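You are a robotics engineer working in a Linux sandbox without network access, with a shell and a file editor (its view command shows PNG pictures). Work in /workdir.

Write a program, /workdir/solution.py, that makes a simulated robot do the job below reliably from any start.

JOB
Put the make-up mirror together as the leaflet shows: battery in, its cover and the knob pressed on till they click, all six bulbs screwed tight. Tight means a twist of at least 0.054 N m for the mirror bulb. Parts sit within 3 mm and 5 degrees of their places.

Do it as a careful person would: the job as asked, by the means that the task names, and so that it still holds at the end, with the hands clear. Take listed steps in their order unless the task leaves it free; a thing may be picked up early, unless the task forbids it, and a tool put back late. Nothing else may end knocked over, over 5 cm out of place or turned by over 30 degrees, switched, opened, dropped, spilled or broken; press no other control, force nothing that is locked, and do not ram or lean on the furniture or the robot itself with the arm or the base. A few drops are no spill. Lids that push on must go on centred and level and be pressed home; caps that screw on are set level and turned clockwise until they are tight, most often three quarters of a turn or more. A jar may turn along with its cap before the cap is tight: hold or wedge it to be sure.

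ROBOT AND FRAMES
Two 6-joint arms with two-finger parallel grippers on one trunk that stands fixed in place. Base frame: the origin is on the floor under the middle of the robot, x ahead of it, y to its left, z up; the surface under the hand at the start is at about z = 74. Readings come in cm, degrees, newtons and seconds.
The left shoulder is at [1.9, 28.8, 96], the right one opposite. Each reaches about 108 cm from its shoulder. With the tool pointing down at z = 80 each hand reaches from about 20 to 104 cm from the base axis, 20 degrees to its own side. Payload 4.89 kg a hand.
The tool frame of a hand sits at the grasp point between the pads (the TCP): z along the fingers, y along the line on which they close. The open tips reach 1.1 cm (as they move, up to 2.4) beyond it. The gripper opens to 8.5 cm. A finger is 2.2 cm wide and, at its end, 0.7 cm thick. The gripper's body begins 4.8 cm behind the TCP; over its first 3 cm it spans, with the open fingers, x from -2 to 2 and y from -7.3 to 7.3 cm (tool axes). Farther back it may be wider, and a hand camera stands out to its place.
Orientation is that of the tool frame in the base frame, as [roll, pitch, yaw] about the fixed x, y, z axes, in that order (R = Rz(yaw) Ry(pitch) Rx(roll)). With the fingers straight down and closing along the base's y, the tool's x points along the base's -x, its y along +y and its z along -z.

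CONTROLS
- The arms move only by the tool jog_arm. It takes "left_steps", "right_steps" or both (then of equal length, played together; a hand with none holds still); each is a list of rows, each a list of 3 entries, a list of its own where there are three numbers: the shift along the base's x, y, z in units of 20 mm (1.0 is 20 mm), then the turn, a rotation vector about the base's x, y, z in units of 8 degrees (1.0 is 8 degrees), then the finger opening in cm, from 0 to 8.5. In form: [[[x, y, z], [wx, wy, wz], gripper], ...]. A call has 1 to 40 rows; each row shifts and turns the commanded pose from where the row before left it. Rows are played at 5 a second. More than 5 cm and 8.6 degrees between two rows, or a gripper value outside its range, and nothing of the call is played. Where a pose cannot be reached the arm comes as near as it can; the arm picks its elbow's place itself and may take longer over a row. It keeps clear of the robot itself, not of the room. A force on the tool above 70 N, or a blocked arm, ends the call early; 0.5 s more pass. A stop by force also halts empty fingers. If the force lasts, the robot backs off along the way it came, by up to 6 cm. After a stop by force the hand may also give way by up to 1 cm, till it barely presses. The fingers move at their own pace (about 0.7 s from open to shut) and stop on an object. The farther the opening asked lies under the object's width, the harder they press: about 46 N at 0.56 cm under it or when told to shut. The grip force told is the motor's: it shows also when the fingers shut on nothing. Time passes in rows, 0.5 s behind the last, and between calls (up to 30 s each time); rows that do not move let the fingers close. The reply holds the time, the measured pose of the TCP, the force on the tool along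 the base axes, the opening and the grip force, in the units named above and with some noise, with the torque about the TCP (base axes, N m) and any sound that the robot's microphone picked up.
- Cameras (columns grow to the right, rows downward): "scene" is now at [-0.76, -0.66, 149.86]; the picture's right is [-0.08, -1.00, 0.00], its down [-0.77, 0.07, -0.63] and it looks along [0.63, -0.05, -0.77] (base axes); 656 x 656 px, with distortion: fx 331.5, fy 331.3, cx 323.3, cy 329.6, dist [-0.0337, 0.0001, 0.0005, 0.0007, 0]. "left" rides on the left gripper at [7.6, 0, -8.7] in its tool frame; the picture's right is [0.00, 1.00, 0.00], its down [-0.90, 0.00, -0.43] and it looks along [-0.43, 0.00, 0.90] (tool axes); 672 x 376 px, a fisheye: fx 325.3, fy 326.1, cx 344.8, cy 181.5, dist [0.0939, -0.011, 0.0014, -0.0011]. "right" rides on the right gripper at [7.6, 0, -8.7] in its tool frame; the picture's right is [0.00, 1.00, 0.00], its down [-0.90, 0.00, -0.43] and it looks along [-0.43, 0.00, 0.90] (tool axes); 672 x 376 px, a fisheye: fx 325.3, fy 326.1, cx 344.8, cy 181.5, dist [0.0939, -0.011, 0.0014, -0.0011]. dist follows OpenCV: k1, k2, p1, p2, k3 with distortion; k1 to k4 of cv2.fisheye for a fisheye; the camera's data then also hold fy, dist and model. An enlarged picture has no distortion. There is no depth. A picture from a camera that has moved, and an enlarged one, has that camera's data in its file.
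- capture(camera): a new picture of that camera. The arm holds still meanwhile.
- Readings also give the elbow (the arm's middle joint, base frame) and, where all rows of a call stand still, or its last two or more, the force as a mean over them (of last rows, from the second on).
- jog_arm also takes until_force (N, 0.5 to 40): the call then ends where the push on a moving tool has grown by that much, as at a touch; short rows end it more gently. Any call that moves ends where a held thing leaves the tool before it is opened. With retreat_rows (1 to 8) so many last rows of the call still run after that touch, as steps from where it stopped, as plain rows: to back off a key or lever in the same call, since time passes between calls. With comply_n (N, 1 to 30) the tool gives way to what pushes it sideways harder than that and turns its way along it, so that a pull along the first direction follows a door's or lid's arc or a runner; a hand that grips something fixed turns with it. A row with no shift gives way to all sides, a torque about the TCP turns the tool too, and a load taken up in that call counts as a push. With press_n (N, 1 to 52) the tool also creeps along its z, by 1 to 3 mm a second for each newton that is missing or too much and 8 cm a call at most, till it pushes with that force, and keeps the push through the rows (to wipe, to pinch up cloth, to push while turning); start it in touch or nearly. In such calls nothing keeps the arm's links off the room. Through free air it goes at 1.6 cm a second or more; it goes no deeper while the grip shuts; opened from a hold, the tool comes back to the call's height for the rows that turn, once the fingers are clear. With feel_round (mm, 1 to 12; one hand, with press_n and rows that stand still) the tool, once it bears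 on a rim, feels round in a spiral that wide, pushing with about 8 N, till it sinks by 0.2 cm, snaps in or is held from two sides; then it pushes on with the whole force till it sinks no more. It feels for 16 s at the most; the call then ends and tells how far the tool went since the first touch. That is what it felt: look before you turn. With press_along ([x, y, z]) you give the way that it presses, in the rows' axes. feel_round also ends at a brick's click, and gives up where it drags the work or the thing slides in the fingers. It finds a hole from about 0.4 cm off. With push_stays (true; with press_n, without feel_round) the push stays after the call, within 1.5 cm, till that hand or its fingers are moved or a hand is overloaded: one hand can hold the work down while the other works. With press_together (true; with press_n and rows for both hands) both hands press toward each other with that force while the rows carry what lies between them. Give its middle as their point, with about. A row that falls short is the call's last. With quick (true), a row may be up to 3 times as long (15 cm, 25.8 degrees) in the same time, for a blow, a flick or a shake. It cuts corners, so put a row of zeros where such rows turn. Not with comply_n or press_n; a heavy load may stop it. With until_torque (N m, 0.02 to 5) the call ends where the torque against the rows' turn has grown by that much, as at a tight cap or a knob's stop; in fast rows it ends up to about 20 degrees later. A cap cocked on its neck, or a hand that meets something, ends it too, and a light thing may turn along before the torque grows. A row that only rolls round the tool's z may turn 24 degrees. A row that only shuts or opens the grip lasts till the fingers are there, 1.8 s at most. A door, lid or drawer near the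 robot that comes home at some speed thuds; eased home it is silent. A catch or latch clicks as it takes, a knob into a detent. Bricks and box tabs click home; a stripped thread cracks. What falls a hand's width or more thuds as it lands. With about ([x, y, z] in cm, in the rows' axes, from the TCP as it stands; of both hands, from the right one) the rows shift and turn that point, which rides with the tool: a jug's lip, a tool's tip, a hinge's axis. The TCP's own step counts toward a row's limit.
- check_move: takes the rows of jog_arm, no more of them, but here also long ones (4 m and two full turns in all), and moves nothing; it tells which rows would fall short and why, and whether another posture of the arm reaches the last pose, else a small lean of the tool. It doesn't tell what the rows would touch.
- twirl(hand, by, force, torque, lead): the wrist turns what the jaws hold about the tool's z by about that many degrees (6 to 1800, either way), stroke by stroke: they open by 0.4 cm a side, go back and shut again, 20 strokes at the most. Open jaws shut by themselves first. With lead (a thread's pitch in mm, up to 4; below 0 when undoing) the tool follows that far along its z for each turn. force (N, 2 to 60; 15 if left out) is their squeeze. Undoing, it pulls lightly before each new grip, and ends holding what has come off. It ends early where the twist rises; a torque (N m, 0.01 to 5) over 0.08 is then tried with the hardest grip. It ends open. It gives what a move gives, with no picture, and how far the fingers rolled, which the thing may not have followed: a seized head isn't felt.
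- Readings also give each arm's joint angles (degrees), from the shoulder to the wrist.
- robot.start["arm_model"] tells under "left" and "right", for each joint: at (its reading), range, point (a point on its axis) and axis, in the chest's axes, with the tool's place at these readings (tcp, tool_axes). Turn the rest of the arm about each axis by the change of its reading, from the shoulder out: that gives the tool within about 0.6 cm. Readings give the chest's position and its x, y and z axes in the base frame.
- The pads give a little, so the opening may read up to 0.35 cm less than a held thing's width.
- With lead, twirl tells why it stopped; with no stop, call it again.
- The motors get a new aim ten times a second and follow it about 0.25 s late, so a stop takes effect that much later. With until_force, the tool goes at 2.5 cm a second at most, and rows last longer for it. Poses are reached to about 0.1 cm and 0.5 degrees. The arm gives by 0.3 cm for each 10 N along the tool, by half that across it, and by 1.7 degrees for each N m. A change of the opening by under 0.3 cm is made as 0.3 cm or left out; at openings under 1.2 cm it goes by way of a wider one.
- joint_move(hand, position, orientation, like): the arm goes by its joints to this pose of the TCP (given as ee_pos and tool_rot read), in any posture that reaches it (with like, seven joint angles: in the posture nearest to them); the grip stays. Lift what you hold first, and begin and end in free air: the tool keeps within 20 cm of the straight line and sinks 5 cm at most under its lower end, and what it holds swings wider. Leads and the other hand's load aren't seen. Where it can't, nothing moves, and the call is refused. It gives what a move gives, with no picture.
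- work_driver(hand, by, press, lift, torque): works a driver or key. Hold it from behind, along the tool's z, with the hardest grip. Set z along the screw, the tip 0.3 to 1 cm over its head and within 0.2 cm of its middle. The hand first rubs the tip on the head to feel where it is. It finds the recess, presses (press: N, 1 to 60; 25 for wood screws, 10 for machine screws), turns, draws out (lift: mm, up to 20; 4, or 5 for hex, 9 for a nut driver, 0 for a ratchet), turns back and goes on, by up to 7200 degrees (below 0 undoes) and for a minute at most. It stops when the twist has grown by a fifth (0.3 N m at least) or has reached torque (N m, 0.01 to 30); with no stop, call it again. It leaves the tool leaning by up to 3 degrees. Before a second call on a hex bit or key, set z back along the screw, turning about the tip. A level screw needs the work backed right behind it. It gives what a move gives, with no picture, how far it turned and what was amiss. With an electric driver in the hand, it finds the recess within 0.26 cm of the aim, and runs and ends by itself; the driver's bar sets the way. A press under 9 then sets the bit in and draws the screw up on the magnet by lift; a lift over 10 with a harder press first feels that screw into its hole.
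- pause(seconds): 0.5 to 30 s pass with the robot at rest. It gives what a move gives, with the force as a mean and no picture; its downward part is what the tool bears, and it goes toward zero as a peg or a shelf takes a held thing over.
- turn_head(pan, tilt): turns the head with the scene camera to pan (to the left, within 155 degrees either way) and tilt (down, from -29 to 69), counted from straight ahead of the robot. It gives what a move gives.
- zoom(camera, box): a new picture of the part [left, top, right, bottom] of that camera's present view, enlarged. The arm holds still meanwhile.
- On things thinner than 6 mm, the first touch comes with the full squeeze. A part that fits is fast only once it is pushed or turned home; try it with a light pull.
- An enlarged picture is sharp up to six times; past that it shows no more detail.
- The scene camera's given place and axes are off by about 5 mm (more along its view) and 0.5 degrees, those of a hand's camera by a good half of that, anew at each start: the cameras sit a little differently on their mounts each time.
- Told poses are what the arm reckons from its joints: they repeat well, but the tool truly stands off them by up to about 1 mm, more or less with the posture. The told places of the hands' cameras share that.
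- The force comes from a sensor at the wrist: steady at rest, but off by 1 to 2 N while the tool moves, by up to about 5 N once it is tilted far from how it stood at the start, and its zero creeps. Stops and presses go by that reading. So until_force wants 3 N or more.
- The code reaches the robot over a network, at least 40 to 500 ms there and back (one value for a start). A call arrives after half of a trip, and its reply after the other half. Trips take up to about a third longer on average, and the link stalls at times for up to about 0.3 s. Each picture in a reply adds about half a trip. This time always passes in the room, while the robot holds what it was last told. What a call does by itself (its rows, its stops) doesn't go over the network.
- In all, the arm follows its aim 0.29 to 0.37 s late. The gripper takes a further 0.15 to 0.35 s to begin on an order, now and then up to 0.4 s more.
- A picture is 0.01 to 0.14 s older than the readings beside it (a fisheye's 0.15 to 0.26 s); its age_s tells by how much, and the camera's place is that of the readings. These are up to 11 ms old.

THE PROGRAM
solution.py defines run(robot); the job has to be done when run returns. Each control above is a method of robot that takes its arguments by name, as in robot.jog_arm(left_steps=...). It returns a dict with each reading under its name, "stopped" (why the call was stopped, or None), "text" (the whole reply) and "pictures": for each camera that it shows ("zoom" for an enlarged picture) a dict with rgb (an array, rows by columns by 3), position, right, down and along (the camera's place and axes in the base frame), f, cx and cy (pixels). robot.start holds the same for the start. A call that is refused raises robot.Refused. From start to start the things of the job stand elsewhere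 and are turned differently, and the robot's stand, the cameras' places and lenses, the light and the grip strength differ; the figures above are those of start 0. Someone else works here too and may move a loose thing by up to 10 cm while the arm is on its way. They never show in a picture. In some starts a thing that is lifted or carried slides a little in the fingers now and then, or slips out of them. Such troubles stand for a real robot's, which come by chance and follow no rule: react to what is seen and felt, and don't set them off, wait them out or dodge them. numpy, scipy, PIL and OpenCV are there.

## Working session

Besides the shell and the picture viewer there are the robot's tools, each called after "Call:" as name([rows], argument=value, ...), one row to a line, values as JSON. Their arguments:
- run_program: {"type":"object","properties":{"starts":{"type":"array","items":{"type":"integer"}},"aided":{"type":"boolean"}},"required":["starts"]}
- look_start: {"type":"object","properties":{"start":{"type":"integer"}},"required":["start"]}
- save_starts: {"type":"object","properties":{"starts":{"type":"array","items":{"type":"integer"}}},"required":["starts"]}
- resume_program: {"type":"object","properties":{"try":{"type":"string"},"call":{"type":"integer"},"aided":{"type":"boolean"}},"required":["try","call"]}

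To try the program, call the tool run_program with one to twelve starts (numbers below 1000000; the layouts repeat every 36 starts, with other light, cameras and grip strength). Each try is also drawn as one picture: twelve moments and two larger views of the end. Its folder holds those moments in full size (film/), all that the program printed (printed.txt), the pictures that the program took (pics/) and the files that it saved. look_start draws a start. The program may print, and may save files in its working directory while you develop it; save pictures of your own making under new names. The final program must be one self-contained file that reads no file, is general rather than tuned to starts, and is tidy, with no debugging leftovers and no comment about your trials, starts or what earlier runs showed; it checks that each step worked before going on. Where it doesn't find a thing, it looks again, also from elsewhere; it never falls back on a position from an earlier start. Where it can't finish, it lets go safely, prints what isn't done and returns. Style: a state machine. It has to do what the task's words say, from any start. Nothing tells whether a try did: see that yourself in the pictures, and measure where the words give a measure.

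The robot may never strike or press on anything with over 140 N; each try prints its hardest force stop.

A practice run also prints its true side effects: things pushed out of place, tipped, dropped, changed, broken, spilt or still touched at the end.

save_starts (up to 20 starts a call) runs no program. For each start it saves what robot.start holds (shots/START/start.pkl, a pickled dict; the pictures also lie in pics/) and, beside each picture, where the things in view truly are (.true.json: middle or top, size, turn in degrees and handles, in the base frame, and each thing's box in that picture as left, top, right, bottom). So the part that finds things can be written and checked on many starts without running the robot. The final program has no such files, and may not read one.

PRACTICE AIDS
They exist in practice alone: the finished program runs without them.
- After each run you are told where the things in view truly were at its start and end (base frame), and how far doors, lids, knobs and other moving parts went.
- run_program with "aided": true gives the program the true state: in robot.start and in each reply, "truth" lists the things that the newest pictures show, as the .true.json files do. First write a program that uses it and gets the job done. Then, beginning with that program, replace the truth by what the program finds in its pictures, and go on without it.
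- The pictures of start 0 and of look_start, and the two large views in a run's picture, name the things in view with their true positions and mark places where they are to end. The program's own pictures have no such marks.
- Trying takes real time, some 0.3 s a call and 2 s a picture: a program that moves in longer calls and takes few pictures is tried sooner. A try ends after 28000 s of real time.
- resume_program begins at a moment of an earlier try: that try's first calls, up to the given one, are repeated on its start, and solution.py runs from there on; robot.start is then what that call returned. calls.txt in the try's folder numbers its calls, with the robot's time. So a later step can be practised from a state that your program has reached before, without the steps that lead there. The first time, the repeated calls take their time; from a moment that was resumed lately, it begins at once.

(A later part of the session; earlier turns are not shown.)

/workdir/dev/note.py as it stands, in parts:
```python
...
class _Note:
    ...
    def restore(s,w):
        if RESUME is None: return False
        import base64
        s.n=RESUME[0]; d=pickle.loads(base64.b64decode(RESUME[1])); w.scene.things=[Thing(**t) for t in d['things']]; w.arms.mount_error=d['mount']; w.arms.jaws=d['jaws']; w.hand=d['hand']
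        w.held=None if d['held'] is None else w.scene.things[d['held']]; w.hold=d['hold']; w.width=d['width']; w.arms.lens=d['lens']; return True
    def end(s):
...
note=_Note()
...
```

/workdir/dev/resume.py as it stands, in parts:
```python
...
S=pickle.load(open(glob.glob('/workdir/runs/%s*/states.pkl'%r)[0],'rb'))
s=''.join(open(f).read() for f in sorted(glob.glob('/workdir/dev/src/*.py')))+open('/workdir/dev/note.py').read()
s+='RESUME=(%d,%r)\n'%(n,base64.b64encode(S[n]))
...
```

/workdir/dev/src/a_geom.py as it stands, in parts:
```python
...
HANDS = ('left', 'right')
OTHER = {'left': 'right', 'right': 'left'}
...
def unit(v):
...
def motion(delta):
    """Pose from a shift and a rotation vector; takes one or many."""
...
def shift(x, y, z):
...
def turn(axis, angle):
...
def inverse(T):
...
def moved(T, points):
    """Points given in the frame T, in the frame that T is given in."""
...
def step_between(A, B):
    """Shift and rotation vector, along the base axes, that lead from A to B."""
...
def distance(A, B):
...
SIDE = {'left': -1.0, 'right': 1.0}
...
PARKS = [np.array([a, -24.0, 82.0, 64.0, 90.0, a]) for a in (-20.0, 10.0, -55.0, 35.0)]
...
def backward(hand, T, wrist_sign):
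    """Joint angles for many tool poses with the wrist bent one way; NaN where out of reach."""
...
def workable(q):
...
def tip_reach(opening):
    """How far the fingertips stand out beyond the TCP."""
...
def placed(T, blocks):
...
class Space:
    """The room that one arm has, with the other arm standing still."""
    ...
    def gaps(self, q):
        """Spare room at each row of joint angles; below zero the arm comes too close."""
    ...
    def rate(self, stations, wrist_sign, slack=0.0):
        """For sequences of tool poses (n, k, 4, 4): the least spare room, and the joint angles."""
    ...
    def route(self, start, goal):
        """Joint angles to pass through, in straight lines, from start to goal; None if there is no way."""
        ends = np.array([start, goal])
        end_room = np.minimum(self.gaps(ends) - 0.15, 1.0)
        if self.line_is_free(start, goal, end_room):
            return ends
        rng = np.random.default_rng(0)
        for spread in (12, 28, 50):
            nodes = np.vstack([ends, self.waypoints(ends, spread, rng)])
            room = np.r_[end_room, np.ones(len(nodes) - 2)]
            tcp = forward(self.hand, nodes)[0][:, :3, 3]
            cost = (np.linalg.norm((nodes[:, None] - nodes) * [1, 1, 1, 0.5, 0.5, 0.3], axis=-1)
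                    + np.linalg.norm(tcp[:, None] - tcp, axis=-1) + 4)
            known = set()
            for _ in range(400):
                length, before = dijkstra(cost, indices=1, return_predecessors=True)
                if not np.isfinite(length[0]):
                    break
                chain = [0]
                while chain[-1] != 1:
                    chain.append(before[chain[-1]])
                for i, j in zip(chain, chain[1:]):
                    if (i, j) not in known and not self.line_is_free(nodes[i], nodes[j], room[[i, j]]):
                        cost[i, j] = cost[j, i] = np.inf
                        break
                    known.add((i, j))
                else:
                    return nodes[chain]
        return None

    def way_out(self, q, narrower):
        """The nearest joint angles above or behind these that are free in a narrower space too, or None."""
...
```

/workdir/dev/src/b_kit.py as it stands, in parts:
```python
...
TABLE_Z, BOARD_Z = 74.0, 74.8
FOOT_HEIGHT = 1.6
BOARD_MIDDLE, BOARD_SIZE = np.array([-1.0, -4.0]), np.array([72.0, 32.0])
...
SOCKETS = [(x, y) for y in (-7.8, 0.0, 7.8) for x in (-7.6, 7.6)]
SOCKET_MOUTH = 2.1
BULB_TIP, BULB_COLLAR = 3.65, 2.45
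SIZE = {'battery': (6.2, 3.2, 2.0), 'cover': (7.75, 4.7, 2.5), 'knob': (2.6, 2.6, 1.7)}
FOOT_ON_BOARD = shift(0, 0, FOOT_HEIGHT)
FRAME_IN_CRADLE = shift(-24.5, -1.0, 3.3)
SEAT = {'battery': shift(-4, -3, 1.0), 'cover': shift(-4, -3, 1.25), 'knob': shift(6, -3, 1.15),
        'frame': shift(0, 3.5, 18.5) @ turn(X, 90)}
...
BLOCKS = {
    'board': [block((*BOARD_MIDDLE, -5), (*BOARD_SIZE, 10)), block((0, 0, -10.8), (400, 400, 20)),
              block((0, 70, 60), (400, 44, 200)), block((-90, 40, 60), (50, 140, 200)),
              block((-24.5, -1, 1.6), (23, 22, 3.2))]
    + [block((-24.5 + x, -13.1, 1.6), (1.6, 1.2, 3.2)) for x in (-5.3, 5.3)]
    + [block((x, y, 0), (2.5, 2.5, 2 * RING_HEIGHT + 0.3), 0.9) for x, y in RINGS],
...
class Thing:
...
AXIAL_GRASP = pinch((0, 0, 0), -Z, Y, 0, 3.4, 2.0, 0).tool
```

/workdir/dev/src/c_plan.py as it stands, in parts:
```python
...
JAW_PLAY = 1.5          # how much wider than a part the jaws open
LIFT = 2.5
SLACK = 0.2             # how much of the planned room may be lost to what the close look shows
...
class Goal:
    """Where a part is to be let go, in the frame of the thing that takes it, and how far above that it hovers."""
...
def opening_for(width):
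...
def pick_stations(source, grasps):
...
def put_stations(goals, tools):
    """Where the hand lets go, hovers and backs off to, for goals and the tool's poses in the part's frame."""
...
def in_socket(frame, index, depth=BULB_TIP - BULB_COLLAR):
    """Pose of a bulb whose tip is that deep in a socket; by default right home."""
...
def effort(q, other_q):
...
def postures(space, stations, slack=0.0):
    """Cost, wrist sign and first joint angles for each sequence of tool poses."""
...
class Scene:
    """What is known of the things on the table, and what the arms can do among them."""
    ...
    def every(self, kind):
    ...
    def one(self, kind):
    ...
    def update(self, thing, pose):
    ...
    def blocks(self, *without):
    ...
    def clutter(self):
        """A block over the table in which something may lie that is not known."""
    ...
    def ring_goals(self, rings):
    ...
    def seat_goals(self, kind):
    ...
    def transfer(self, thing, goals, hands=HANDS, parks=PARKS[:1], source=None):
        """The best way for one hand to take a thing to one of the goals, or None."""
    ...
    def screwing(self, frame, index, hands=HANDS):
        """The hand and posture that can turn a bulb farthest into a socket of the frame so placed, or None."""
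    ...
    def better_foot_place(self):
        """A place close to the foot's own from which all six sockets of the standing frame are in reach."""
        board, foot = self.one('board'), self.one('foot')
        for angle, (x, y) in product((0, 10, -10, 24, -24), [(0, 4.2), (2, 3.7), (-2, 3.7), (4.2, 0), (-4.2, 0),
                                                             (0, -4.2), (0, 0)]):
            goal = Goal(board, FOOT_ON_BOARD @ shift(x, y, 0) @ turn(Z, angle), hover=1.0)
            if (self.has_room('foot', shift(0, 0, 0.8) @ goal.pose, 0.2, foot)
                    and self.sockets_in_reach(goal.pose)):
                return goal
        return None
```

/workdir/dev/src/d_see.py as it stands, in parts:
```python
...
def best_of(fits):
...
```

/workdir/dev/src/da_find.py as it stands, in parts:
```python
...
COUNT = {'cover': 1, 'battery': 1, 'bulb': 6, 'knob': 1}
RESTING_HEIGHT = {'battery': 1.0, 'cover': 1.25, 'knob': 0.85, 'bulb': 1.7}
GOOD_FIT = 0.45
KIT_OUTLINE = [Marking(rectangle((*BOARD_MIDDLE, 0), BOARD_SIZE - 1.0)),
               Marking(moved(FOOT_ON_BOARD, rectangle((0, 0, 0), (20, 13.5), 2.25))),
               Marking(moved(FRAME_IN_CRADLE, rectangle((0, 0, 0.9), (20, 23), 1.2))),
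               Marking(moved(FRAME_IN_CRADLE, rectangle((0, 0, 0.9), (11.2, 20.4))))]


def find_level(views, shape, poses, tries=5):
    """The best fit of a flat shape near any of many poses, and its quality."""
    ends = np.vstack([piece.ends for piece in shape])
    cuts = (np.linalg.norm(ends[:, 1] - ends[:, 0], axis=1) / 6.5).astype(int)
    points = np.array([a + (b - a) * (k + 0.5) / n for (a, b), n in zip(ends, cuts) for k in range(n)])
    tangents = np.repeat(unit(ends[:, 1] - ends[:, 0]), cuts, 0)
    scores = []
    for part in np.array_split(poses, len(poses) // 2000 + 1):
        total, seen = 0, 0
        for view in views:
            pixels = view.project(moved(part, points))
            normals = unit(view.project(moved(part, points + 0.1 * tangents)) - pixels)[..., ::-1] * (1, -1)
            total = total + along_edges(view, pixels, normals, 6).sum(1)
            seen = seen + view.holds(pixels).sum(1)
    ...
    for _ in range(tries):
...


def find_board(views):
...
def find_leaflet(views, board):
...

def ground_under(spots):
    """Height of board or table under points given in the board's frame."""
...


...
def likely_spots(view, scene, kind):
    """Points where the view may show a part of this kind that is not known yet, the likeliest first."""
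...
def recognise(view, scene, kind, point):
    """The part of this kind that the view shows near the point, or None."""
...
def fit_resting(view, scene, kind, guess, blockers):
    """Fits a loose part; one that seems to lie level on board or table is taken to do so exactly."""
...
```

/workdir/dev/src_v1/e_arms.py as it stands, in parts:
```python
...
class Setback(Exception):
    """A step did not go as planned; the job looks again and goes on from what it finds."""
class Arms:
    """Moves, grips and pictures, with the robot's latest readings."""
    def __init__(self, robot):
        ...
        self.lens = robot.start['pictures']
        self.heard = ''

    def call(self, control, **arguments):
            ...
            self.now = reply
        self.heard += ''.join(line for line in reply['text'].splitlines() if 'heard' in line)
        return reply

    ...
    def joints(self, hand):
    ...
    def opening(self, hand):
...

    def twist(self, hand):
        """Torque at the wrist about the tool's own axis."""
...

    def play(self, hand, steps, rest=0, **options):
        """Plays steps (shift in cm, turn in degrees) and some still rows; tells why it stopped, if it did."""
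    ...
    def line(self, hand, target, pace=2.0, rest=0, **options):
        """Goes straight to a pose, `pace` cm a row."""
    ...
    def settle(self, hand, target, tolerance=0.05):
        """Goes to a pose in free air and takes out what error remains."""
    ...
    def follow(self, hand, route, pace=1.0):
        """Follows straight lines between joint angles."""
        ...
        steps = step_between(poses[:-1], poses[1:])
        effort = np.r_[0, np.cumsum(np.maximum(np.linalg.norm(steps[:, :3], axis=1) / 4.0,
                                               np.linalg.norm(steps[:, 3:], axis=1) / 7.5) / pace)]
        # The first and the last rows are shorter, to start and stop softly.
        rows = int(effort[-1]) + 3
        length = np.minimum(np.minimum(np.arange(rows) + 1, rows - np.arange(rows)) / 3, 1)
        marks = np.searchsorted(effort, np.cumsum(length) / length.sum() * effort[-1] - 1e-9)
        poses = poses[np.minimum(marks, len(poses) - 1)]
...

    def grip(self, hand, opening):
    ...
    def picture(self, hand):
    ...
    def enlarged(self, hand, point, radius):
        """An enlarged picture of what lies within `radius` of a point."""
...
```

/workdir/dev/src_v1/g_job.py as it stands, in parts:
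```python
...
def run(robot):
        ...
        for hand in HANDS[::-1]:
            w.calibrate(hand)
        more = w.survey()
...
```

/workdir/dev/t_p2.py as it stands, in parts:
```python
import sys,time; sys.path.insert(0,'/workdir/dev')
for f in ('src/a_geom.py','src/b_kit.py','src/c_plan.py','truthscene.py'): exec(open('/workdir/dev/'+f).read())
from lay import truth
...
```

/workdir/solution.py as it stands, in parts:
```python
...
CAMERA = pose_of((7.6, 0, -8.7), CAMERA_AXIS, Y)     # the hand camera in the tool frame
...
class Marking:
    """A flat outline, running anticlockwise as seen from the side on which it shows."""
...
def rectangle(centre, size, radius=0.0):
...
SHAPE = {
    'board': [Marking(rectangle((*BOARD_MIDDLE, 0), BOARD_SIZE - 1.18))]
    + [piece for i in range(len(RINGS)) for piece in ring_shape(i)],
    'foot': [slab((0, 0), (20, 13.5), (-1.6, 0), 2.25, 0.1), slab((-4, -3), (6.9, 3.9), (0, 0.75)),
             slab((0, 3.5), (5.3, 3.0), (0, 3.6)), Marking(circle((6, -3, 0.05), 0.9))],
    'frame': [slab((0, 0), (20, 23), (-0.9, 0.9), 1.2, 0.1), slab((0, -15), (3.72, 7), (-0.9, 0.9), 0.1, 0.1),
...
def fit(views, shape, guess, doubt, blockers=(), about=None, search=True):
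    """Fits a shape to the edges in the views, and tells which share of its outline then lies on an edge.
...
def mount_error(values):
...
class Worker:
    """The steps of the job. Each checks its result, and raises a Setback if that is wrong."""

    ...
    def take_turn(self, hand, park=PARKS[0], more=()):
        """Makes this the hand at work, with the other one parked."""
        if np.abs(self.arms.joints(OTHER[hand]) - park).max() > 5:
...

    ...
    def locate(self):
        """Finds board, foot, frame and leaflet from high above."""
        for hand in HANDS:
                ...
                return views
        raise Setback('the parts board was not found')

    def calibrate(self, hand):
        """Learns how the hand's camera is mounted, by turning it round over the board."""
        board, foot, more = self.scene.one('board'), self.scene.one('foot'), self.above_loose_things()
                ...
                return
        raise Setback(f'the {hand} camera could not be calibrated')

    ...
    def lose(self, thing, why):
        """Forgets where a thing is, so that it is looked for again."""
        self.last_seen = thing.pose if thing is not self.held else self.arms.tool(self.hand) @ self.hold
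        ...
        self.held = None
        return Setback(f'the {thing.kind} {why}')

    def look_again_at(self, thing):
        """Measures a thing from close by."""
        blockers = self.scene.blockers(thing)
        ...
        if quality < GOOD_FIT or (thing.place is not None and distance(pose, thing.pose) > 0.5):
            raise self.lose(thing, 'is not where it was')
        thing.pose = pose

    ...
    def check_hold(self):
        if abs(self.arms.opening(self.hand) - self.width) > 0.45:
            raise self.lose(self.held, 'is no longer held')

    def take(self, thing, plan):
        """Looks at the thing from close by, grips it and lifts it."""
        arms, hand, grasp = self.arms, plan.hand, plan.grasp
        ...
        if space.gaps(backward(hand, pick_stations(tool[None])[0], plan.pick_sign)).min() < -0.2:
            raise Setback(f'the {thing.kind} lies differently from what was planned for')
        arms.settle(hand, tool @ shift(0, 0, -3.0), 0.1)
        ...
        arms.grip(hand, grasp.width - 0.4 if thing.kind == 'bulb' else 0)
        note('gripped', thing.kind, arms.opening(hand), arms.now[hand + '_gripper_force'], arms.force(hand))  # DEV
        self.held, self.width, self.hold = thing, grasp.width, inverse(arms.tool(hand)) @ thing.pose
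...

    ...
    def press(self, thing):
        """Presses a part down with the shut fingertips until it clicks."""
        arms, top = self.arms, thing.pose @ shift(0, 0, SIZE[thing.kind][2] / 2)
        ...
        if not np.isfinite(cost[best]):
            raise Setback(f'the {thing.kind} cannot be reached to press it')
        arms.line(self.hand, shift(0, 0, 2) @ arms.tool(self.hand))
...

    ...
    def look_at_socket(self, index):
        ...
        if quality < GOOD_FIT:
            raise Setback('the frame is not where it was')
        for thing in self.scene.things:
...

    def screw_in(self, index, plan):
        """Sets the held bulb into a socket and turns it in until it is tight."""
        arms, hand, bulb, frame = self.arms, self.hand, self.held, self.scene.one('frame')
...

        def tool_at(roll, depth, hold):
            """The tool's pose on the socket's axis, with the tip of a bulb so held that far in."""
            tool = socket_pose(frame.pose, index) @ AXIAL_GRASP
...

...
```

```bash
cd /workdir; python - <<'E'
def sub(f,a,b,n=1):
    p='/workdir/dev/src/'+f; s=open(p).read(); assert s.count(a)>=1,(f,a); open(p,'w').write(s.replace(a,b) if n==0 else s.replace(a,b,n))
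sub('a_geom.py','''        end_room = np.minimum(self.gaps(ends) - 0.15, 1.0)
        if self.line_is_free''','''        end_room = np.minimum(self.gaps(ends) - 0.15, 1.0)
        if end_room[1] < -0.6:
            return None
        if self.line_is_free''')
sub('c_plan.py',"goal = Goal(board, FOOT_ON_BOARD @ shift(x, y, 0) @ turn(Z, angle), hover=1.0)","goal = Goal(board, FOOT_ON_BOARD @ shift(x, y, 0) @ turn(Z, angle))")
sub('da_find.py','''RESTING_HEIGHT = {'battery': 1.0, 'cover': 1.25, 'knob': 0.85, 'bulb': 1.7}
''','')
sub('b_kit.py','''FOOT_ON_BOARD = shift''','''RESTING_HEIGHT = {'battery': 1.0, 'cover': 1.25, 'knob': 0.85, 'bulb': 1.7, 'frame': 0.9, 'foot': FOOT_HEIGHT}
FOOT_ON_BOARD = shift''')
sub('da_find.py','''KIT_OUTLINE = [Marking(rectangle((*BOARD_MIDDLE, 0), BOARD_SIZE - 1.0)),
               Marking(moved(FOOT_ON_BOARD, rectangle((0, 0, 0), (20, 13.5), 2.25))),
               Marking(moved(FRAME_IN_CRADLE, rectangle((0, 0, 0.9), (20, 23), 1.2))),
               Marking(moved(FRAME_IN_CRADLE, rectangle((0, 0, 0.9), (11.2, 20.4))))]


def find_level(views, shape, poses, tries=5):''','''TOP_EDGES = {'foot': [rectangle((0, 0, 0), (20, 13.5), 2.25)],
             'frame': [rectangle((0, 0, 0.9), (20, 23), 1.2), rectangle((0, 0, 0.9), (11.2, 20.4))]}
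KIT_OUTLINE = [Marking(rectangle((*BOARD_MIDDLE, 0), BOARD_SIZE - 1.0))] + [
    Marking(moved(pose, edge)) for kind, pose in (('foot', FOOT_ON_BOARD), ('frame', FRAME_IN_CRADLE))
    for edge in TOP_EDGES[kind]]


def find_level(views, shape, poses, tries=5, spacing=6.5):''')
sub('da_find.py',"axis=1) / 6.5).astype(int)","axis=1) / spacing).astype(int)")
sub('da_find.py','''def ground_under(spots):''','''def find_moved(view, scene, thing):
    """The foot or the lying frame, anywhere near where it was, and the quality of the fit."""
    heights = [BOARD_Z + RESTING_HEIGHT[thing.kind]] + [BOARD_Z + FRAME_IN_CRADLE[2, 3]] * (thing.kind == 'frame')
    outline, fits = [Marking(edge) for edge in TOP_EDGES[thing.kind]], []
    for height in heights:
        spots = motion([(thing.pose[0, 3] + x, thing.pose[1, 3] + y, height, 0, 0, 0)
                        for x, y in product(np.arange(-15, 15.1, 1.0), repeat=2)])
        level, _ = find_level([view], outline, np.concatenate([spots @ turn(Z, a) for a in range(0, 180, 5)]), 4, 2.2)
        fits += [fit([view], SHAPE[thing.kind], level @ turn(Z, a), doubt, scene.blockers(thing))
                 for a in (0, 180) for doubt in ((0.5, 0.5, 0, 0, 0, 1.5), (0.7, 0.7, 0.7, 4, 4, 2))]
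    return best_of((pose, quality + 0.04 * is_level(pose)) for pose, quality in fits)


def is_level(pose):
    return pose[2, 2] > 1 - 1e-6


def ground_under(spots):''')
sub('e_arms.py',"        self.heard = ''\n","        self.sounds = []\n")
sub('e_arms.py',"""        self.heard += ''.join(line for line in reply['text'].splitlines() if 'heard' in line)
""","""        self.sounds += [line for line in reply['text'].splitlines() if line.startswith('heard')]
""")
sub('e_arms.py','''    def twist(self, hand):''','''    def clicked(self):
        """Whether something snapped home since the sounds were last cleared, and did not come off again."""
        heard = ' '.join(self.sounds)
        return max(heard.rfind('snap'), heard.rfind('click')) > heard.rfind('pop')

    def twist(self, hand):''')
sub('e_arms.py','''        rows = int(effort[-1]) + 3
        length = np.minimum(np.minimum(np.arange(rows) + 1, rows - np.arange(rows)) / 3, 1)
        marks = np.searchsorted(effort, np.cumsum(length) / length.sum() * effort[-1] - 1e-9)''','''        rows = int(way[-1]) + 4
        length = np.minimum(np.minimum(np.arange(rows) + 1, rows - np.arange(rows)) / 4, 1)
        marks = np.searchsorted(way, np.cumsum(length) / length.sum() * way[-1] - 1e-9)''')
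sub('e_arms.py','''        effort = np.r_[0, np.cumsum(np.maximum(np.linalg.norm(steps[:, :3], axis=1) / 4.0,
                                               np.linalg.norm(steps[:, 3:], axis=1) / 7.5) / pace)]''','''        way = np.r_[0, np.cumsum(np.maximum(np.linalg.norm(steps[:, :3], axis=1) / 4.0,
                                            np.linalg.norm(steps[:, 3:], axis=1) / 7.5) / pace)]''')
E
cat > dev/src/f_work.py <<'E'


# ---------------------------------------------------------------- the steps of the job

SURVEY_SPOTS = np.array([(8, -3), (33, 2), (20, 14), (-6, 10), (-14, -10), (20, -14), (44, -10), (42, 22), (-35, 5)])
# How far above its place a part may come to rest and still count as being in it.
ENGAGED = {'battery': 0.45, 'cover': 0.45, 'knob': 0.3, 'bulb': 0.55, 'frame': 1.0}
NUDGES = [(0, 0), (0.17, 0), (-0.17, 0), (0, 0.17), (0, -0.17)]
TIGHT = 0.075           # N m; the job asks for 0.054
PITCH = 0.3


class Worker:
    """The steps of the job. Each checks its result, and raises a Setback if that is wrong."""

    def __init__(self, robot):
        self.arms, self.scene = Arms(robot), Scene()
        self.hand = HANDS[0]        # the hand at work,
        self.held = None            # the thing in it,
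        self.hold = None            # that thing's pose in the tool frame
        self.width = None           # and the width by which it is held
        self.last_seen = None       # where a lost part was last seen
        self.calibrated = []
        self.rng = np.random.default_rng(0)

    # -- moving

    def space(self, hand, more=()):
        carried = self.held if hand == self.hand else None
        load = placed(self.hold, BLOCKS[carried.kind]) if carried else []
        return Space(hand, self.scene.blocks(carried) + list(more), self.arms.joints(OTHER[hand]),
                     self.arms.opening(hand), load)

    def route(self, hand, q):
        """A way to these joint angles; a longer one leads up first and passes over whatever may lie about."""
        start, near, high = self.arms.joints(hand), self.space(hand), self.space(hand, self.scene.clutter())
        if np.isnan(q).any():
            return None
        if np.abs(q - start).max() > 15 and near.gaps(q)[0] > -0.45:
            ends = [near.way_out(end, high) for end in (start, q)]
            across = None if any(end is None for end in ends) else high.route(*ends)
            if across is not None:
                return [start, *across, q]
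        return near.route(start, q)

    def travel(self, hand, q):
        route = self.route(hand, q)
        if route is None:
            raise Setback(f'there is no free way for the {hand} arm')
        self.arms.follow(hand, route, 0.5 if self.held and self.held.kind in ('frame', 'foot') else 1.0)

    def reach(self, tool, sign):
        self.travel(self.hand, backward(self.hand, tool, sign)[0])

    def take_turn(self, hand, park=PARKS[0]):
        """Makes this the hand at work, with the other one parked."""
        if np.abs(self.arms.joints(OTHER[hand]) - park).max() > 5:
            if park is not PARKS[0] or self.route(OTHER[hand], park) is None:
                self.travel(hand, PARKS[0])
            self.travel(OTHER[hand], park)
        self.hand = hand

    # -- looking

    def locate(self):
        """Finds board, foot, frame and leaflet from high above."""
        for hand in HANDS:
            tool = self.arms.tool(hand)
            self.arms.line(hand, shift(0, 0, max(110 - tool[2, 3], 0)) @ tool, 4)
        views = []
        for change in ([0, 0, 0, 0, 0, 0], [0, 0, 0, 22, 0, 0], [-25, 0, 0, 0, 0, -25], [20, 0, 0, -15, 0, 20]):
            for hand in HANDS:
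                self.travel(hand, PARKS[0] + change)
                views.append(self.arms.picture(hand))
            board, quality = find_board(views)
            note('board', quality, board)  # DEV
            if quality > GOOD_FIT:
                self.scene.things = [Thing('board', board), Thing('foot', board @ FOOT_ON_BOARD),
                                     Thing('frame', board @ FRAME_IN_CRADLE),
                                     Thing('leaflet', find_leaflet(views, board)[0])]
                return views
        raise Setback('the parts board was not found')

    def calibrate(self, hand):
        """Learns how the hand's camera is mounted, by turning it round over the board."""
        board, foot, frame = (self.scene.one(kind) for kind in ('board', 'foot', 'frame'))
        self.take_turn(hand)
        space = self.space(hand, self.scene.clutter())
        for spot in [(0, -3), (8, -3), (15, -2), (23, -2), (30, -4)]:
            q = backward(hand, board.pose @ shift(*spot, 14) @ turn(X, 180), 1.0)[0]
            stations = np.array([[*q[:5], roll] for roll in (-120, 0, 120)])
            if not workable(stations).all() or q[2] < 16 or space.gaps(stations).min() < 1:
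                continue
            views = []
            for q in stations:
                self.travel(hand, q)
                views.append(self.arms.picture(hand))
            error, poses, quality = calibrate(views, [foot, board], [foot, frame])
            note('calibrate', hand, quality, step_between(CAMERA, error @ CAMERA), items=[('foot', poses[0])])  # DEV
            if quality > GOOD_FIT:
                self.arms.mount_error[hand] = error
                foot.pose, board.pose = poses
                frame.pose = board.pose @ FRAME_IN_CRADLE
                self.calibrated.append(hand)
                return
        raise Setback(f'the {hand} camera could not be calibrated')

    def look_down_on(self, spot):
        """A picture from above a spot of the board, or None if no hand can get there."""
        ways = list(product((0, 15, 30), range(0, 360, 45)))
        tools = np.array([self.scene.one('board').pose @ shift(*spot, 0) @ turn(Z, heading) @ turn(X, 180 - lean)
                          @ shift(0, 3, -36) @ inverse(CAMERA) for lean, heading in ways])
        dislike = [lean / 15 + 0.5 * (heading % 180 > 0) for lean, heading in ways]
        options = []
        for hand in HANDS:
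            space = Space(hand, self.scene.blocks() + self.scene.clutter(), PARKS[0], 8.5)
            cost, _, q = postures(space, tools[:, None], -1.0)
            cost += dislike + effort(q, self.arms.joints(hand)) + (hand != self.hand)
            options.append((cost.min(), hand, q[cost.argmin()]))
        cost, hand, q = min(options, key=lambda option: option[0])
        if not np.isfinite(cost):
            return None
        self.take_turn(hand)
        self.travel(hand, q)
        if self.arms.jaws[hand] < 8.4:
            self.arms.grip(hand, 8.5)
        return self.arms.picture(hand)

    def spot_of(self, pose):
        return moved(inverse(self.scene.one('board').pose), pose[:3, 3])[:2]

    def missing(self):
        return [kind for kind, count in COUNT.items() if len(self.scene.every(kind)) < count]

    def survey(self):
        """Looks from one spot after the other until all loose parts are known; gives the views."""
        spots = SURVEY_SPOTS
        if self.last_seen is not None:
            near = self.spot_of(self.last_seen)
            spots = [near, *sorted(spots + self.rng.uniform(-4, 4, spots.shape), key=lambda s: np.hypot(*(s - near)))]
        views = []
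        for spot in spots:
            view = self.look_down_on(spot) if self.missing() else None
            if view is None:
                continue
            views.append(view)
            note('survey', spot, view=view)  # DEV
            for kind in self.missing():
                misses = 0
                for point in likely_spots(view, self.scene, kind):
                    thing = recognise(self.arms.enlarged(self.hand, point, 5.5), self.scene, kind, point)
                    misses += thing is None
                    self.scene.things += [thing] if thing else []
                    if kind not in self.missing() or misses == 2:
                        break
        self.last_seen = self.scene.one('foot').pose
        return views

    def find_again(self, thing):
        """Looks for the foot or the frame around where it was."""
        for aside in ((0, 0), (7, -7), (-7, -7)):
            view = self.look_down_on(self.spot_of(thing.pose) + aside)
            pose, quality = find_moved(view, self.scene, thing) if view else (None, 0)
            note('find again', thing.kind, quality, view=view, items=[(thing.kind, pose)] if view else [])  # DEV
            if quality > GOOD_FIT + 0.1:
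                return self.scene.update(thing, pose)
        raise Setback(f'the {thing.kind} was not found')

    def lose(self, thing, why):
        """Forgets where a thing is, so that it is looked for again."""
        if thing is self.held:
            self.scene.update(thing, self.arms.tool(self.hand) @ self.hold)
            self.held = None
        self.last_seen, thing.lost, thing.place = thing.pose, True, None
        if thing.kind in COUNT:
            self.scene.things.remove(thing)
        return Setback(f'the {thing.kind} {why}')

    def look_again_at(self, thing):
        """Measures a thing from close by."""
        blockers = self.scene.blockers(thing)
        if thing.kind in ('frame', 'foot'):
            view = self.arms.picture(self.hand)
            doubt = (0.4, 0.4, 0, 0, 0, 1.5) if is_level(thing.pose) else (0.4, 0.4, 0.3, 1.5, 1.5, 1.5)
            pose, quality = fit([view], SHAPE[thing.kind], thing.pose, doubt, blockers)
        else:
            view = self.arms.enlarged(self.hand, thing.pose[:3, 3], 6.0)
            if thing.place is None:
                pose, quality = fit_resting(view, self.scene, thing.kind, thing.pose, blockers)
            else:
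                pose, quality = fit([view], SHAPE[thing.kind], thing.pose, (0.15, 0.15, 0.02, 1, 1, 0), blockers)
        note('again', thing.kind, quality, step_between(thing.pose, pose), view=view, items=[(thing.kind, pose)])  # DEV
        if quality < GOOD_FIT or (thing.place is not None and distance(pose, thing.pose) > 0.6):
            raise self.lose(thing, 'is not where it was')
        self.scene.update(thing, pose)

    def look_at_held(self, view):
        """Measures how the held thing sits between the pads, be it as it was taken or after a slide."""
        kind, tool = self.held.kind, self.arms.tool(self.hand)
        about = tool @ shift(*self.hold[:3, 3]) if kind in COUNT else tool
        doubt = (0.15, 0.03, 0.1, 3, 4, 3) if kind == 'bulb' else (0.15, 0.03, 0.02, 0.1, 0.2, 0.3)
        slide = np.array([0.55, 0, 0.45, 0, 10, 0])
        pose, quality = fit([view], SHAPE[kind], tool @ self.hold, doubt, about=about)
        slid, slid_quality = fit([view], SHAPE[kind], tool @ self.hold, doubt + slide, about=about)
        note('held', kind, quality, slid_quality, step_between(self.hold, inverse(tool) @ pose), step_between(self.hold, inverse(tool) @ slid), view=view, items=[(kind, pose), (kind, slid)])  # DEV
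        if slid_quality > quality + (0.08 if kind in SIZE else 0):
            pose, quality = slid, slid_quality
        if quality < 0.3:
            raise Setback(f'the {kind} cannot be made out between the fingers')
        self.hold = inverse(tool) @ pose

    def look_at_goal(self, goal):
        """Measures the held thing, and under it the thing that is to take it."""
        held, base = self.held, goal.base
        view = (self.arms.enlarged(self.hand, goal.pose[:3, 3], 9) if held.kind in COUNT
                else self.arms.picture(self.hand))
        self.look_at_held(view)
        if goal.place is None:
            return
        blockers = self.scene.blockers(base, held) + [(view.tool @ self.hold, SHAPE[held.kind])]
        seen, quality = fit([view], SHAPE[base.kind], base.pose, (0.25, 0.25, 0, 0, 0, 0.6), blockers,
                            shift(*goal.pose[:3, 3]))
        note('base', base.kind, quality, step_between(base.pose, seen), view=view, items=[(base.kind, seen)])  # DEV
        if quality > GOOD_FIT:
            self.scene.update(base, seen)
        elif held.kind in SIZE:
            base.lost = True
            raise Setback('the foot is not where it was')

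    # -- taking and putting

    def check_hold(self):
        if abs(self.arms.opening(self.hand) - self.width) > 0.6:
            raise self.lose(self.held, 'is no longer held')

    def take(self, thing, plan):
        """Looks at the thing from close by, grips it and lifts it."""
        arms, hand, grasp = self.arms, plan.hand, plan.grasp
        self.take_turn(hand, plan.park)
        if arms.jaws[hand] > opening_for(grasp.width):
            arms.grip(hand, opening_for(grasp.width))
        self.reach(thing.pose @ grasp.look, plan.sign)
        arms.grip(hand, opening_for(grasp.width))
        self.look_again_at(thing)
        space = Space(hand, self.scene.blocks(thing), plan.park, opening_for(grasp.width))
        if space.rate(pick_stations(thing.pose, [grasp]), plan.sign, SLACK)[0][0] < 0:
            raise Setback(f'the {thing.kind} lies differently from what was planned for')
        tool = thing.pose @ grasp.tool
        arms.settle(hand, tool @ shift(0, 0, -2.5), 0.1)
        if arms.line(hand, tool, 0.3, 1, until_force=6):
            arms.line(hand, arms.tool(hand) @ shift(0, 0, -3), 0.7, 1)
            raise self.lose(thing, 'lies differently: the fingers met something')
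        arms.settle(hand, tool, 0.08)
        arms.grip(hand, grasp.width - 0.4 if thing.kind == 'bulb' else 0)
        note('gripped', thing.kind, arms.opening(hand), arms.now[hand + '_gripper_force'], arms.force(hand))  # DEV
        self.held, self.width, thing.place = thing, grasp.width, None
        self.hold = inverse(arms.tool(hand)) @ thing.pose
        self.hold[1, 3] = inverse(grasp.tool)[1, 3]
        self.check_hold()
        arms.line(hand, shift(0, 0, LIFT) @ arms.tool(hand), 0.5, 1)
        self.check_hold()
        if thing.kind not in COUNT:
            self.look_at_held(arms.picture(hand))

    def placing(self, goals):
        """The goal that the hand can best bring its thing to as it is held, and the wrist's sign; or None."""
        space = Space(self.hand, self.scene.blocks(self.held), self.arms.joints(OTHER[self.hand]),
                      opening_for(self.width))
        cost, sign, q = postures(space, put_stations(goals, inverse(self.hold)), SLACK)
        cost += [goal.dislike for goal in goals] + effort(q, self.arms.joints(self.hand))
        return (goals[cost.argmin()], sign[cost.argmin()]) if np.isfinite(cost.min()) else None

    def put(self, goals):
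        """Carries the held thing to one of the goals, lines it up by sight and lets go of it there."""
        thing, nudges, choice = self.held, list(NUDGES), None
        for _ in range(len(NUDGES) + 4):
            choice = (choice and self.placing([choice[0]])) or self.placing(goals)
            if not choice or not nudges:
                break
            goal, sign = choice
            self.reach(self.tool_over(goal, goal.hover), sign)
            self.check_hold()
            self.look_at_goal(goal)
            off = step_between(self.arms.tool(self.hand), self.tool_over(goal, goal.hover))
            if np.abs(off / [1, 1, 1, 6, 6, 6]).max() < 0.5 and self.lower(goal, nudges.pop(0)):
                return self.let_go(goal)
        raise Setback(f'the {thing.kind} could not be brought into its place')

    def tool_over(self, goal, height):
        return shift(0, 0, height) @ goal.pose @ inverse(self.hold)

    def lower(self, goal, nudge):
        """Lowers the held thing until it bears; if it has not gone into its place, lifts it again and says so."""
        arms, hand, kind = self.arms, self.hand, self.held.kind
        across = unit(arms.tool(hand)[:3, 1] * (1, 1, 0))
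        aside = shift(*(nudge[0] * np.cross(across, Z) + nudge[1] * across))

        def above():
            return arms.tool(hand)[2, 3] - self.tool_over(goal, 0)[2, 3]

        arms.settle(hand, aside @ self.tool_over(goal, goal.hover - 0.6), 0.04)
        arms.sounds.clear()
        note('above', arms.force(hand), items=[(kind, arms.tool(hand) @ self.hold)])  # DEV
        arms.line(hand, aside @ self.tool_over(goal, -0.12 if goal.place else -0.6), 0.15, 1, until_force=5)
        note('lowered', above(), arms.force(hand), arms.sounds, items=[(kind, arms.tool(hand) @ self.hold)])  # DEV
        if goal.place == 'seat' and above() > ENGAGED[kind]:
            arms.play(hand, [], 2, press_n=8, press_along=[0, 0, -1], feel_round=3)
            note('felt', above(), step_between(self.tool_over(goal, 0), arms.tool(hand)), arms.force(hand), arms.sounds, arms.now['text'][:300], items=[(kind, arms.tool(hand) @ self.hold)])  # DEV
            arms.play(hand, (0, 0, 0.2, 0, 0, 0), 1)
        self.check_hold()
        if goal.place is None or above() < ENGAGED[kind]:
            return True
        arms.line(hand, shift(0, 0, goal.hover - above()) @ arms.tool(hand), 0.5, 1)
        return False

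    def let_go(self, goal):
        arms, hand, thing = self.arms, self.hand, self.held
        self.held, thing.place = None, goal.place
        self.scene.update(thing, goal.base.pose @ SEAT['frame'] if (thing.kind, goal.place) == ('frame', 'seat')
                          else goal.pose)
        arms.grip(hand, opening_for(self.width))
        arms.line(hand, arms.tool(hand) @ shift(0, 0, -3.5), 0.5, 1)
        note('let go', arms.force(hand), arms.sounds, items=[(thing.kind, thing.pose)])  # DEV
        if goal.place is not None:
            self.check_place(thing)

    def check_place(self, thing):
        """Makes sure by sight that a thing sits where it was put."""
        view = (self.arms.enlarged(self.hand, thing.pose[:3, 3], 6) if thing.kind in COUNT
                else self.arms.picture(self.hand))
        about = thing.pose @ shift(0, -11.5 * (thing.kind == 'frame'), 0)
        pose, quality = fit([view], SHAPE[thing.kind], thing.pose, (0.2, 0.2, 0.2, 2, 2, 2),
                            self.scene.blockers(thing), about)
        off = distance(about, pose @ inverse(thing.pose) @ about)
        note('placed', thing.kind, quality, off, step_between(thing.pose, pose), view=view, items=[(thing.kind, pose)])  # DEV
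        if quality < 0.35 or off > 0.6:
            raise self.lose(thing, 'did not stay in its place')

    def press(self, thing):
        """Presses a part down with the shut fingertips until it clicks."""
        arms, hand, top = self.arms, self.hand, thing.pose @ shift(0, 0, SIZE[thing.kind][2] / 2)
        ways = list(product((0, 12, -12, 25, -25), range(0, 360, 30)))
        tools = np.array([top @ turn(Z, heading) @ turn(X, 180) @ turn(Y, tilt)
                          @ shift(0.9 * np.sign(tilt), 0, -tip_reach(0)) for tilt, heading in ways])
        stations = np.stack([shift(0, 0, height) @ tools for height in (0.0, 2.0)], 1)
        options = []
        for hand in HANDS:
            cost, sign, q = postures(Space(hand, self.scene.blocks(thing), PARKS[0], 0), stations)
            cost += [abs(tilt) / 8 for tilt, _ in ways] + 2 * effort(q, arms.joints(hand))
            options.append((cost.min(), hand, sign[cost.argmin()], *stations[cost.argmin()]))
        cost, hand, sign, touching, hovering = min(options, key=lambda option: option[0])
        if not np.isfinite(cost):
            raise Setback(f'the {thing.kind} cannot be reached to press it')
        self.take_turn(hand)
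        arms.line(hand, shift(0, 0, 1.5) @ arms.tool(hand))
        arms.grip(hand, 0)
        self.reach(hovering, sign)
        arms.settle(hand, hovering, 0.08)
        arms.line(hand, shift(0, 0, -0.3) @ touching, 0.2, until_force=5)
        note('touch', step_between(touching, arms.tool(hand)), arms.force(hand), arms.sounds)  # DEV
        for force in (14, 23, 32, 41, 48, 52):
            arms.play(hand, [], 6, press_n=force, press_along=[0, 0, -1])
            note('press', force, step_between(touching, arms.tool(hand)), arms.force(hand), arms.sounds)  # DEV
            if arms.clicked():
                break
        arms.settle(hand, hovering, 0.3)
        if not arms.clicked():
            raise self.lose(thing, 'did not click')
        thing.fast = True

    # -- screwing

    def look_at_socket(self, index):
        """Measures the standing frame, above all around one socket, and the bulb in the hand."""
        frame, tool = self.scene.one('frame'), self.arms.tool(self.hand)
        mouth = frame.pose @ shift(*SOCKETS[index], SOCKET_MOUTH)
        views = [self.arms.picture(self.hand), self.arms.enlarged(self.hand, moved(mouth, (0, 0, 2)), 4.5)]
        blockers = self.scene.blockers(frame, self.held)
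        if self.held:
            self.look_at_held(views[1])
            blockers.append((tool @ self.hold, SHAPE['bulb']))
        seen, quality = fit(views, SHAPE['frame'], frame.pose, (0.3, 0.1, 0.3, 0.6, 1.0, 0.4), blockers, mouth)
        note('socket', index, quality, step_between(mouth, seen @ inverse(frame.pose) @ mouth), view=views[0], items=[('frame', seen)])  # DEV
        note('', view=views[1], items=[('frame', seen)])  # DEV
        if quality < GOOD_FIT:
            raise Setback('the frame is not where it was')
        self.scene.update(frame, seen)
        return views[1]

    def screw_in(self, index, plan):
        """Sets the held bulb into a socket and turns it in until it is tight."""
        arms, hand, bulb, frame = self.arms, self.hand, self.held, self.scene.one('frame')
        first, last = plan.rolls if SIDE[hand] > 0 else plan.rolls[::-1]

        def tool_at(roll, depth, hold):
            """The tool's pose on the socket's axis, with the tip of a bulb so held that far in."""
            tool = in_socket(frame.pose, index, 0) @ AXIAL_GRASP
            tool = tool @ turn(Z, SIDE[hand] * (roll - backward(hand, tool, plan.sign)[0, 5]))
            tip = moved(frame.pose, (*SOCKETS[index], SOCKET_MOUTH - depth))
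            return shift(*(tip - moved(tool @ hold, (0, 0, -BULB_TIP)))) @ tool

        self.reach(tool_at(first, -1.5, self.hold), plan.sign)
        self.check_hold()
        for _ in range(3):
            before = arms.tool(hand)
            self.look_at_socket(index)
            arms.settle(hand, tool_at(first, -0.7, self.hold), 0.04)
            if np.linalg.norm(np.cross(arms.tool(hand)[:3, 3] - before[:3, 3], before[:3, 2])) < 0.25:
                break
        axis = arms.tool(hand)[:3, 2]
        note('hover', arms.force(hand), arms.twist(hand), items=[('bulb', arms.tool(hand) @ self.hold)])  # DEV
        for _ in range(4):  # DEV
            stopped = arms.play(hand, [(*axis * 0.1, 0, 0, 0)] * 3, 3)
            note('in', stopped, arms.force(hand) @ axis, arms.force(hand), arms.twist(hand), arms.sounds, items=[('bulb', arms.tool(hand) @ self.hold)])  # DEV
        stroke = abs(last - first)
        rows = int(stroke / 15)
        for _ in range(3):  # DEV
            stopped = arms.play(hand, [(0, 0, 0, *axis * 15)] * (rows // 3), 3)
            note('turned', stopped, arms.force(hand) @ axis, arms.force(hand), arms.twist(hand), arms.sounds, items=[('bulb', arms.tool(hand) @ self.hold)])  # DEV
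        note('', view=arms.enlarged(hand, moved(arms.tool(hand), (0, 0, 2)), 4.5))  # DEV
        arms.grip(hand, 4.4)
        self.held = None
        note('', view=arms.enlarged(hand, moved(arms.tool(hand), (0, 0, 2)), 4.5))  # DEV
        arms.play(hand, [(0, 0, 0, *axis * -15)] * (rows // 2), 2)
        for _ in range(4):
            reply = arms.call('twirl', hand=hand, by=360, force=15, torque=TIGHT, lead=PITCH * 10)
            note('twirl', reply['stopped'], reply['text'].splitlines()[:1], arms.force(hand), arms.sounds, (arms.tool(hand)[:3, 3] - in_socket(frame.pose, index, 0)[:3, 3]) @ frame.pose[:3, :3])  # DEV
            note('', view=arms.enlarged(hand, moved(arms.tool(hand), (0, 0, 2)), 4.5))  # DEV
            if reply['stopped']:
                break
        arms.jaws[hand] = 3.4 + JAW_PLAY
        arms.line(hand, arms.tool(hand) @ shift(0, 0, -4), 0.7, 1)
        bulb.pose = in_socket(frame.pose, index)
        bulb.place, bulb.fast = ('socket', index), True
E
cat > dev/x1.py <<'E'
def run(robot):
    note.start(robot); w=Worker(robot); note.worker=w; note.restore(w); sc=w.scene; A=w.arms
    try:
        fr=sc.one('frame'); G=sc.seat_goals('frame'); t=sc.transfer(fr,G); note('plan',t.hand,t.cost,t.goal.hover)
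        w.take(fr,t); w.put(G)
        for index in (0, 5):
            plan = sc.screwing(fr.pose, index)
            note('screwing', plan)
            bulb = [b for b in sc.every('bulb') if b.place and b.place[0] == 'ring'][0]
            t = sc.transfer(bulb, sc.ring_goals([bulb.place[1]]), [plan.hand], parks=[plan.park])
            w.take(bulb, t)
            w.screw_in(index, plan)
    except Setback as e: note('SETBACK',e)
    finally: note.end()
E
echo > dev/src/g_job.py
sed -i "s/w.scene.things=\[Thing(\*\*t) for t in d\['things'\]\]/w.scene.things=[Thing(**{k:v for k,v in t.items() if k!='failures'}) for t in d['things']]; w.calibrated=list(HANDS)/" dev/note.py
python dev/resume.py 011 163 dev/x1.py; python -m pyflakes solution.py | head
```

```text
python3.13: No module named pyflakes
```

Call:
resume_program(try="011_start9", call=163, aided=true)

```text
start 9: the program crashed; ended at 380 s after 19 calls; force stops 0; side effects: none; picture: runs/014_start9/film.png
truly, at the start (base frame, cm): mirror battery middle [39.1, 19.9, 75.8], turned 152.0 degrees; mirror frame middle [50.0, 42.5, 78.7], turned -90.0 degrees; battery cover middle [69.1, -17.0, 75.7], turned -47.0 degrees; dimmer knob middle [45.4, -1.9, 75.6], turned -100.0 degrees; mirror bulb middle [46.1, 3.5, 76.5], turned -41.0 degrees; mirror bulb middle [49.9, -17.9, 75.7], turned 7.0 degrees; mirror bulb middle [56.4, -19.4, 75.7], turned 95.0 degrees; mirror bulb middle [64.3, 27.0, 76.5], turned -106.0 degrees; mirror bulb middle [74.9, -12.0, 75.7], turned 138.0 degrees; mirror bulb middle [36.7, -23.0, 75.7], turned 32.0 degrees; mirror foot middle [54.5, 18.0, 77.4], turned -90.0 degrees; mirror parts board middle [50.5, 19.0, 76.0], turned -90.0 degrees; mirror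 leaflet middle [79.5, 23.4, 87.3], turned -90.0 degrees
truly, at the end (base frame, cm): mirror frame middle [57.3, 18.1, 91.4], turned -90.0 degrees; battery cover middle [51.5, 22.0, 77.7], turned -90.0 degrees; dimmer knob middle [51.5, 12.0, 77.5], turned -88.0 degrees; mirror bulb middle [52.5, -5.0, 77.8], turned 90.0 degrees; mirror bulb middle [49.9, -17.9, 75.7], turned 7.0 degrees; mirror bulb middle [56.4, -19.4, 75.7], turned 95.0 degrees; mirror bulb middle [64.3, 27.0, 76.5], turned -106.0 degrees; mirror bulb middle [74.9, -12.0, 75.7], turned 138.0 degrees; mirror bulb middle [52.5, -12.6, 77.8], turned 177.0 degrees; mirror foot middle [54.5, 18.0, 77.4], turned -90.0 degrees; mirror parts board middle [50.5, 19.0, 76.0], turned -90.0 degrees; mirror leaflet middle [79.5, 23.4, 87.3], turned -90.0 degrees
Traceback (most recent call last):
  File "solution.py", line 1821, in run
    w.take(bulb, t)
    ~~~~~~^^^^^^^^^
  File "solution.py", line 1572, in take
    arms, hand, grasp = self.arms, plan.hand, plan.grasp
                                   ^^^^^^^^^
AttributeError: 'NoneType' object has no attribute 'hand'
```

```bash
cd /workdir; cat runs/014_start9/notes.txt | cut -c1-250; python dev/show.py 014 0,1,2,3,4,5 660 3
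```

```text
333 c163 plan left 2.47 4.00
337 c166 again frame 0.85 [0.02 -0.04 0.00 0.00 0.00 -0.06] |fra err [-0.04 -0.08 -0.00] tilt 0/0 #0
345 c170 gripped frame 3.98 47.60 [-2.00 0.70 0.20]
348 c172 held frame 0.76 0.76 [-0.03 0.01 -0.07 0.01 0.20 -0.02] [0.00 0.01 -0.08 0.01 0.06 -0.00] |fra err [-0.10 -0.08 0.03] tilt 0/0 |fra err [-0.07 -0.08 0.04] tilt 0/0 #1
364 c175 held frame 0.41 0.77 [-0.19 0.02 0.05 -0.00 -0.14 -0.05] [-0.23 -0.04 0.72 0.00 -2.97 -0.12] |fra err [-0.54 -0.11 0.09] tilt 87/89 |fra err [-0.08 -0.06 -0.09] tilt 87/87 #2
364 c175 base foot 0.00 [0.00 0.00 0.00 0.00 0.00 0.00] |foo err [0.02 -0.10 -0.00] tilt 0/0 #3
365 c176 above [-0.10 3.50 -1.20] |fra err [-0.10 -0.06 -0.12] tilt 90/90
368 c177 lowered 2.73 [-0.30 4.30 -0.70] [] |fra err [-0.13 -0.01 -0.07] tilt 90/89
373 c178 felt -0.38 [-0.09 -0.00 -0.38 0.04 0.21 -0.08] [-0.20 3.50 0.00] [] clock: 373.7
left_ee_pos: [57.81, 17.92, 81.96]
left_tool_rot: [-178.9, -77.3, -1.1]
left_ft_force: [-0.2, 3.5, 0.0]
left_mean force: [-1.14, 3.6, 1.72]
left_wrist_torque: [-0.04, 0.41, -0.37]
left_opening: 3.98
left_gripper_force: 48.2
left_joint angles: [19.4, 29.8, 0.0, 126.5, 52.8, -109.0, 4.2]
 |fra err [-0.14 -0.01 -0.08] tilt 90/89
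379 c181 let go [0.10 3.30 2.70] [] |fra err [0.02 -0.10 -0.00] tilt 90/89
379 c182 placed frame 0.77 0.23 [-0.30 0.11 -0.08 0.02 -0.56 0.04] |fra err [-0.24 -0.08 -0.09] tilt 90/90 #4
379 c182 screwing Screwing(hand='left', park=array([-20., -24.,  82.,  64.,  90., -20.]), sign=-1.0, rolls=(np.float64(-165.0), np.float64(165.0)))
379 c182 end cpu 2Traceback (most recent call last):
  File "/workdir/dev/show.py", line 6, in <module>
    p=L[i]; v=mkv(p); k=S/672
      ~^^^
IndexError: list index out of range
```

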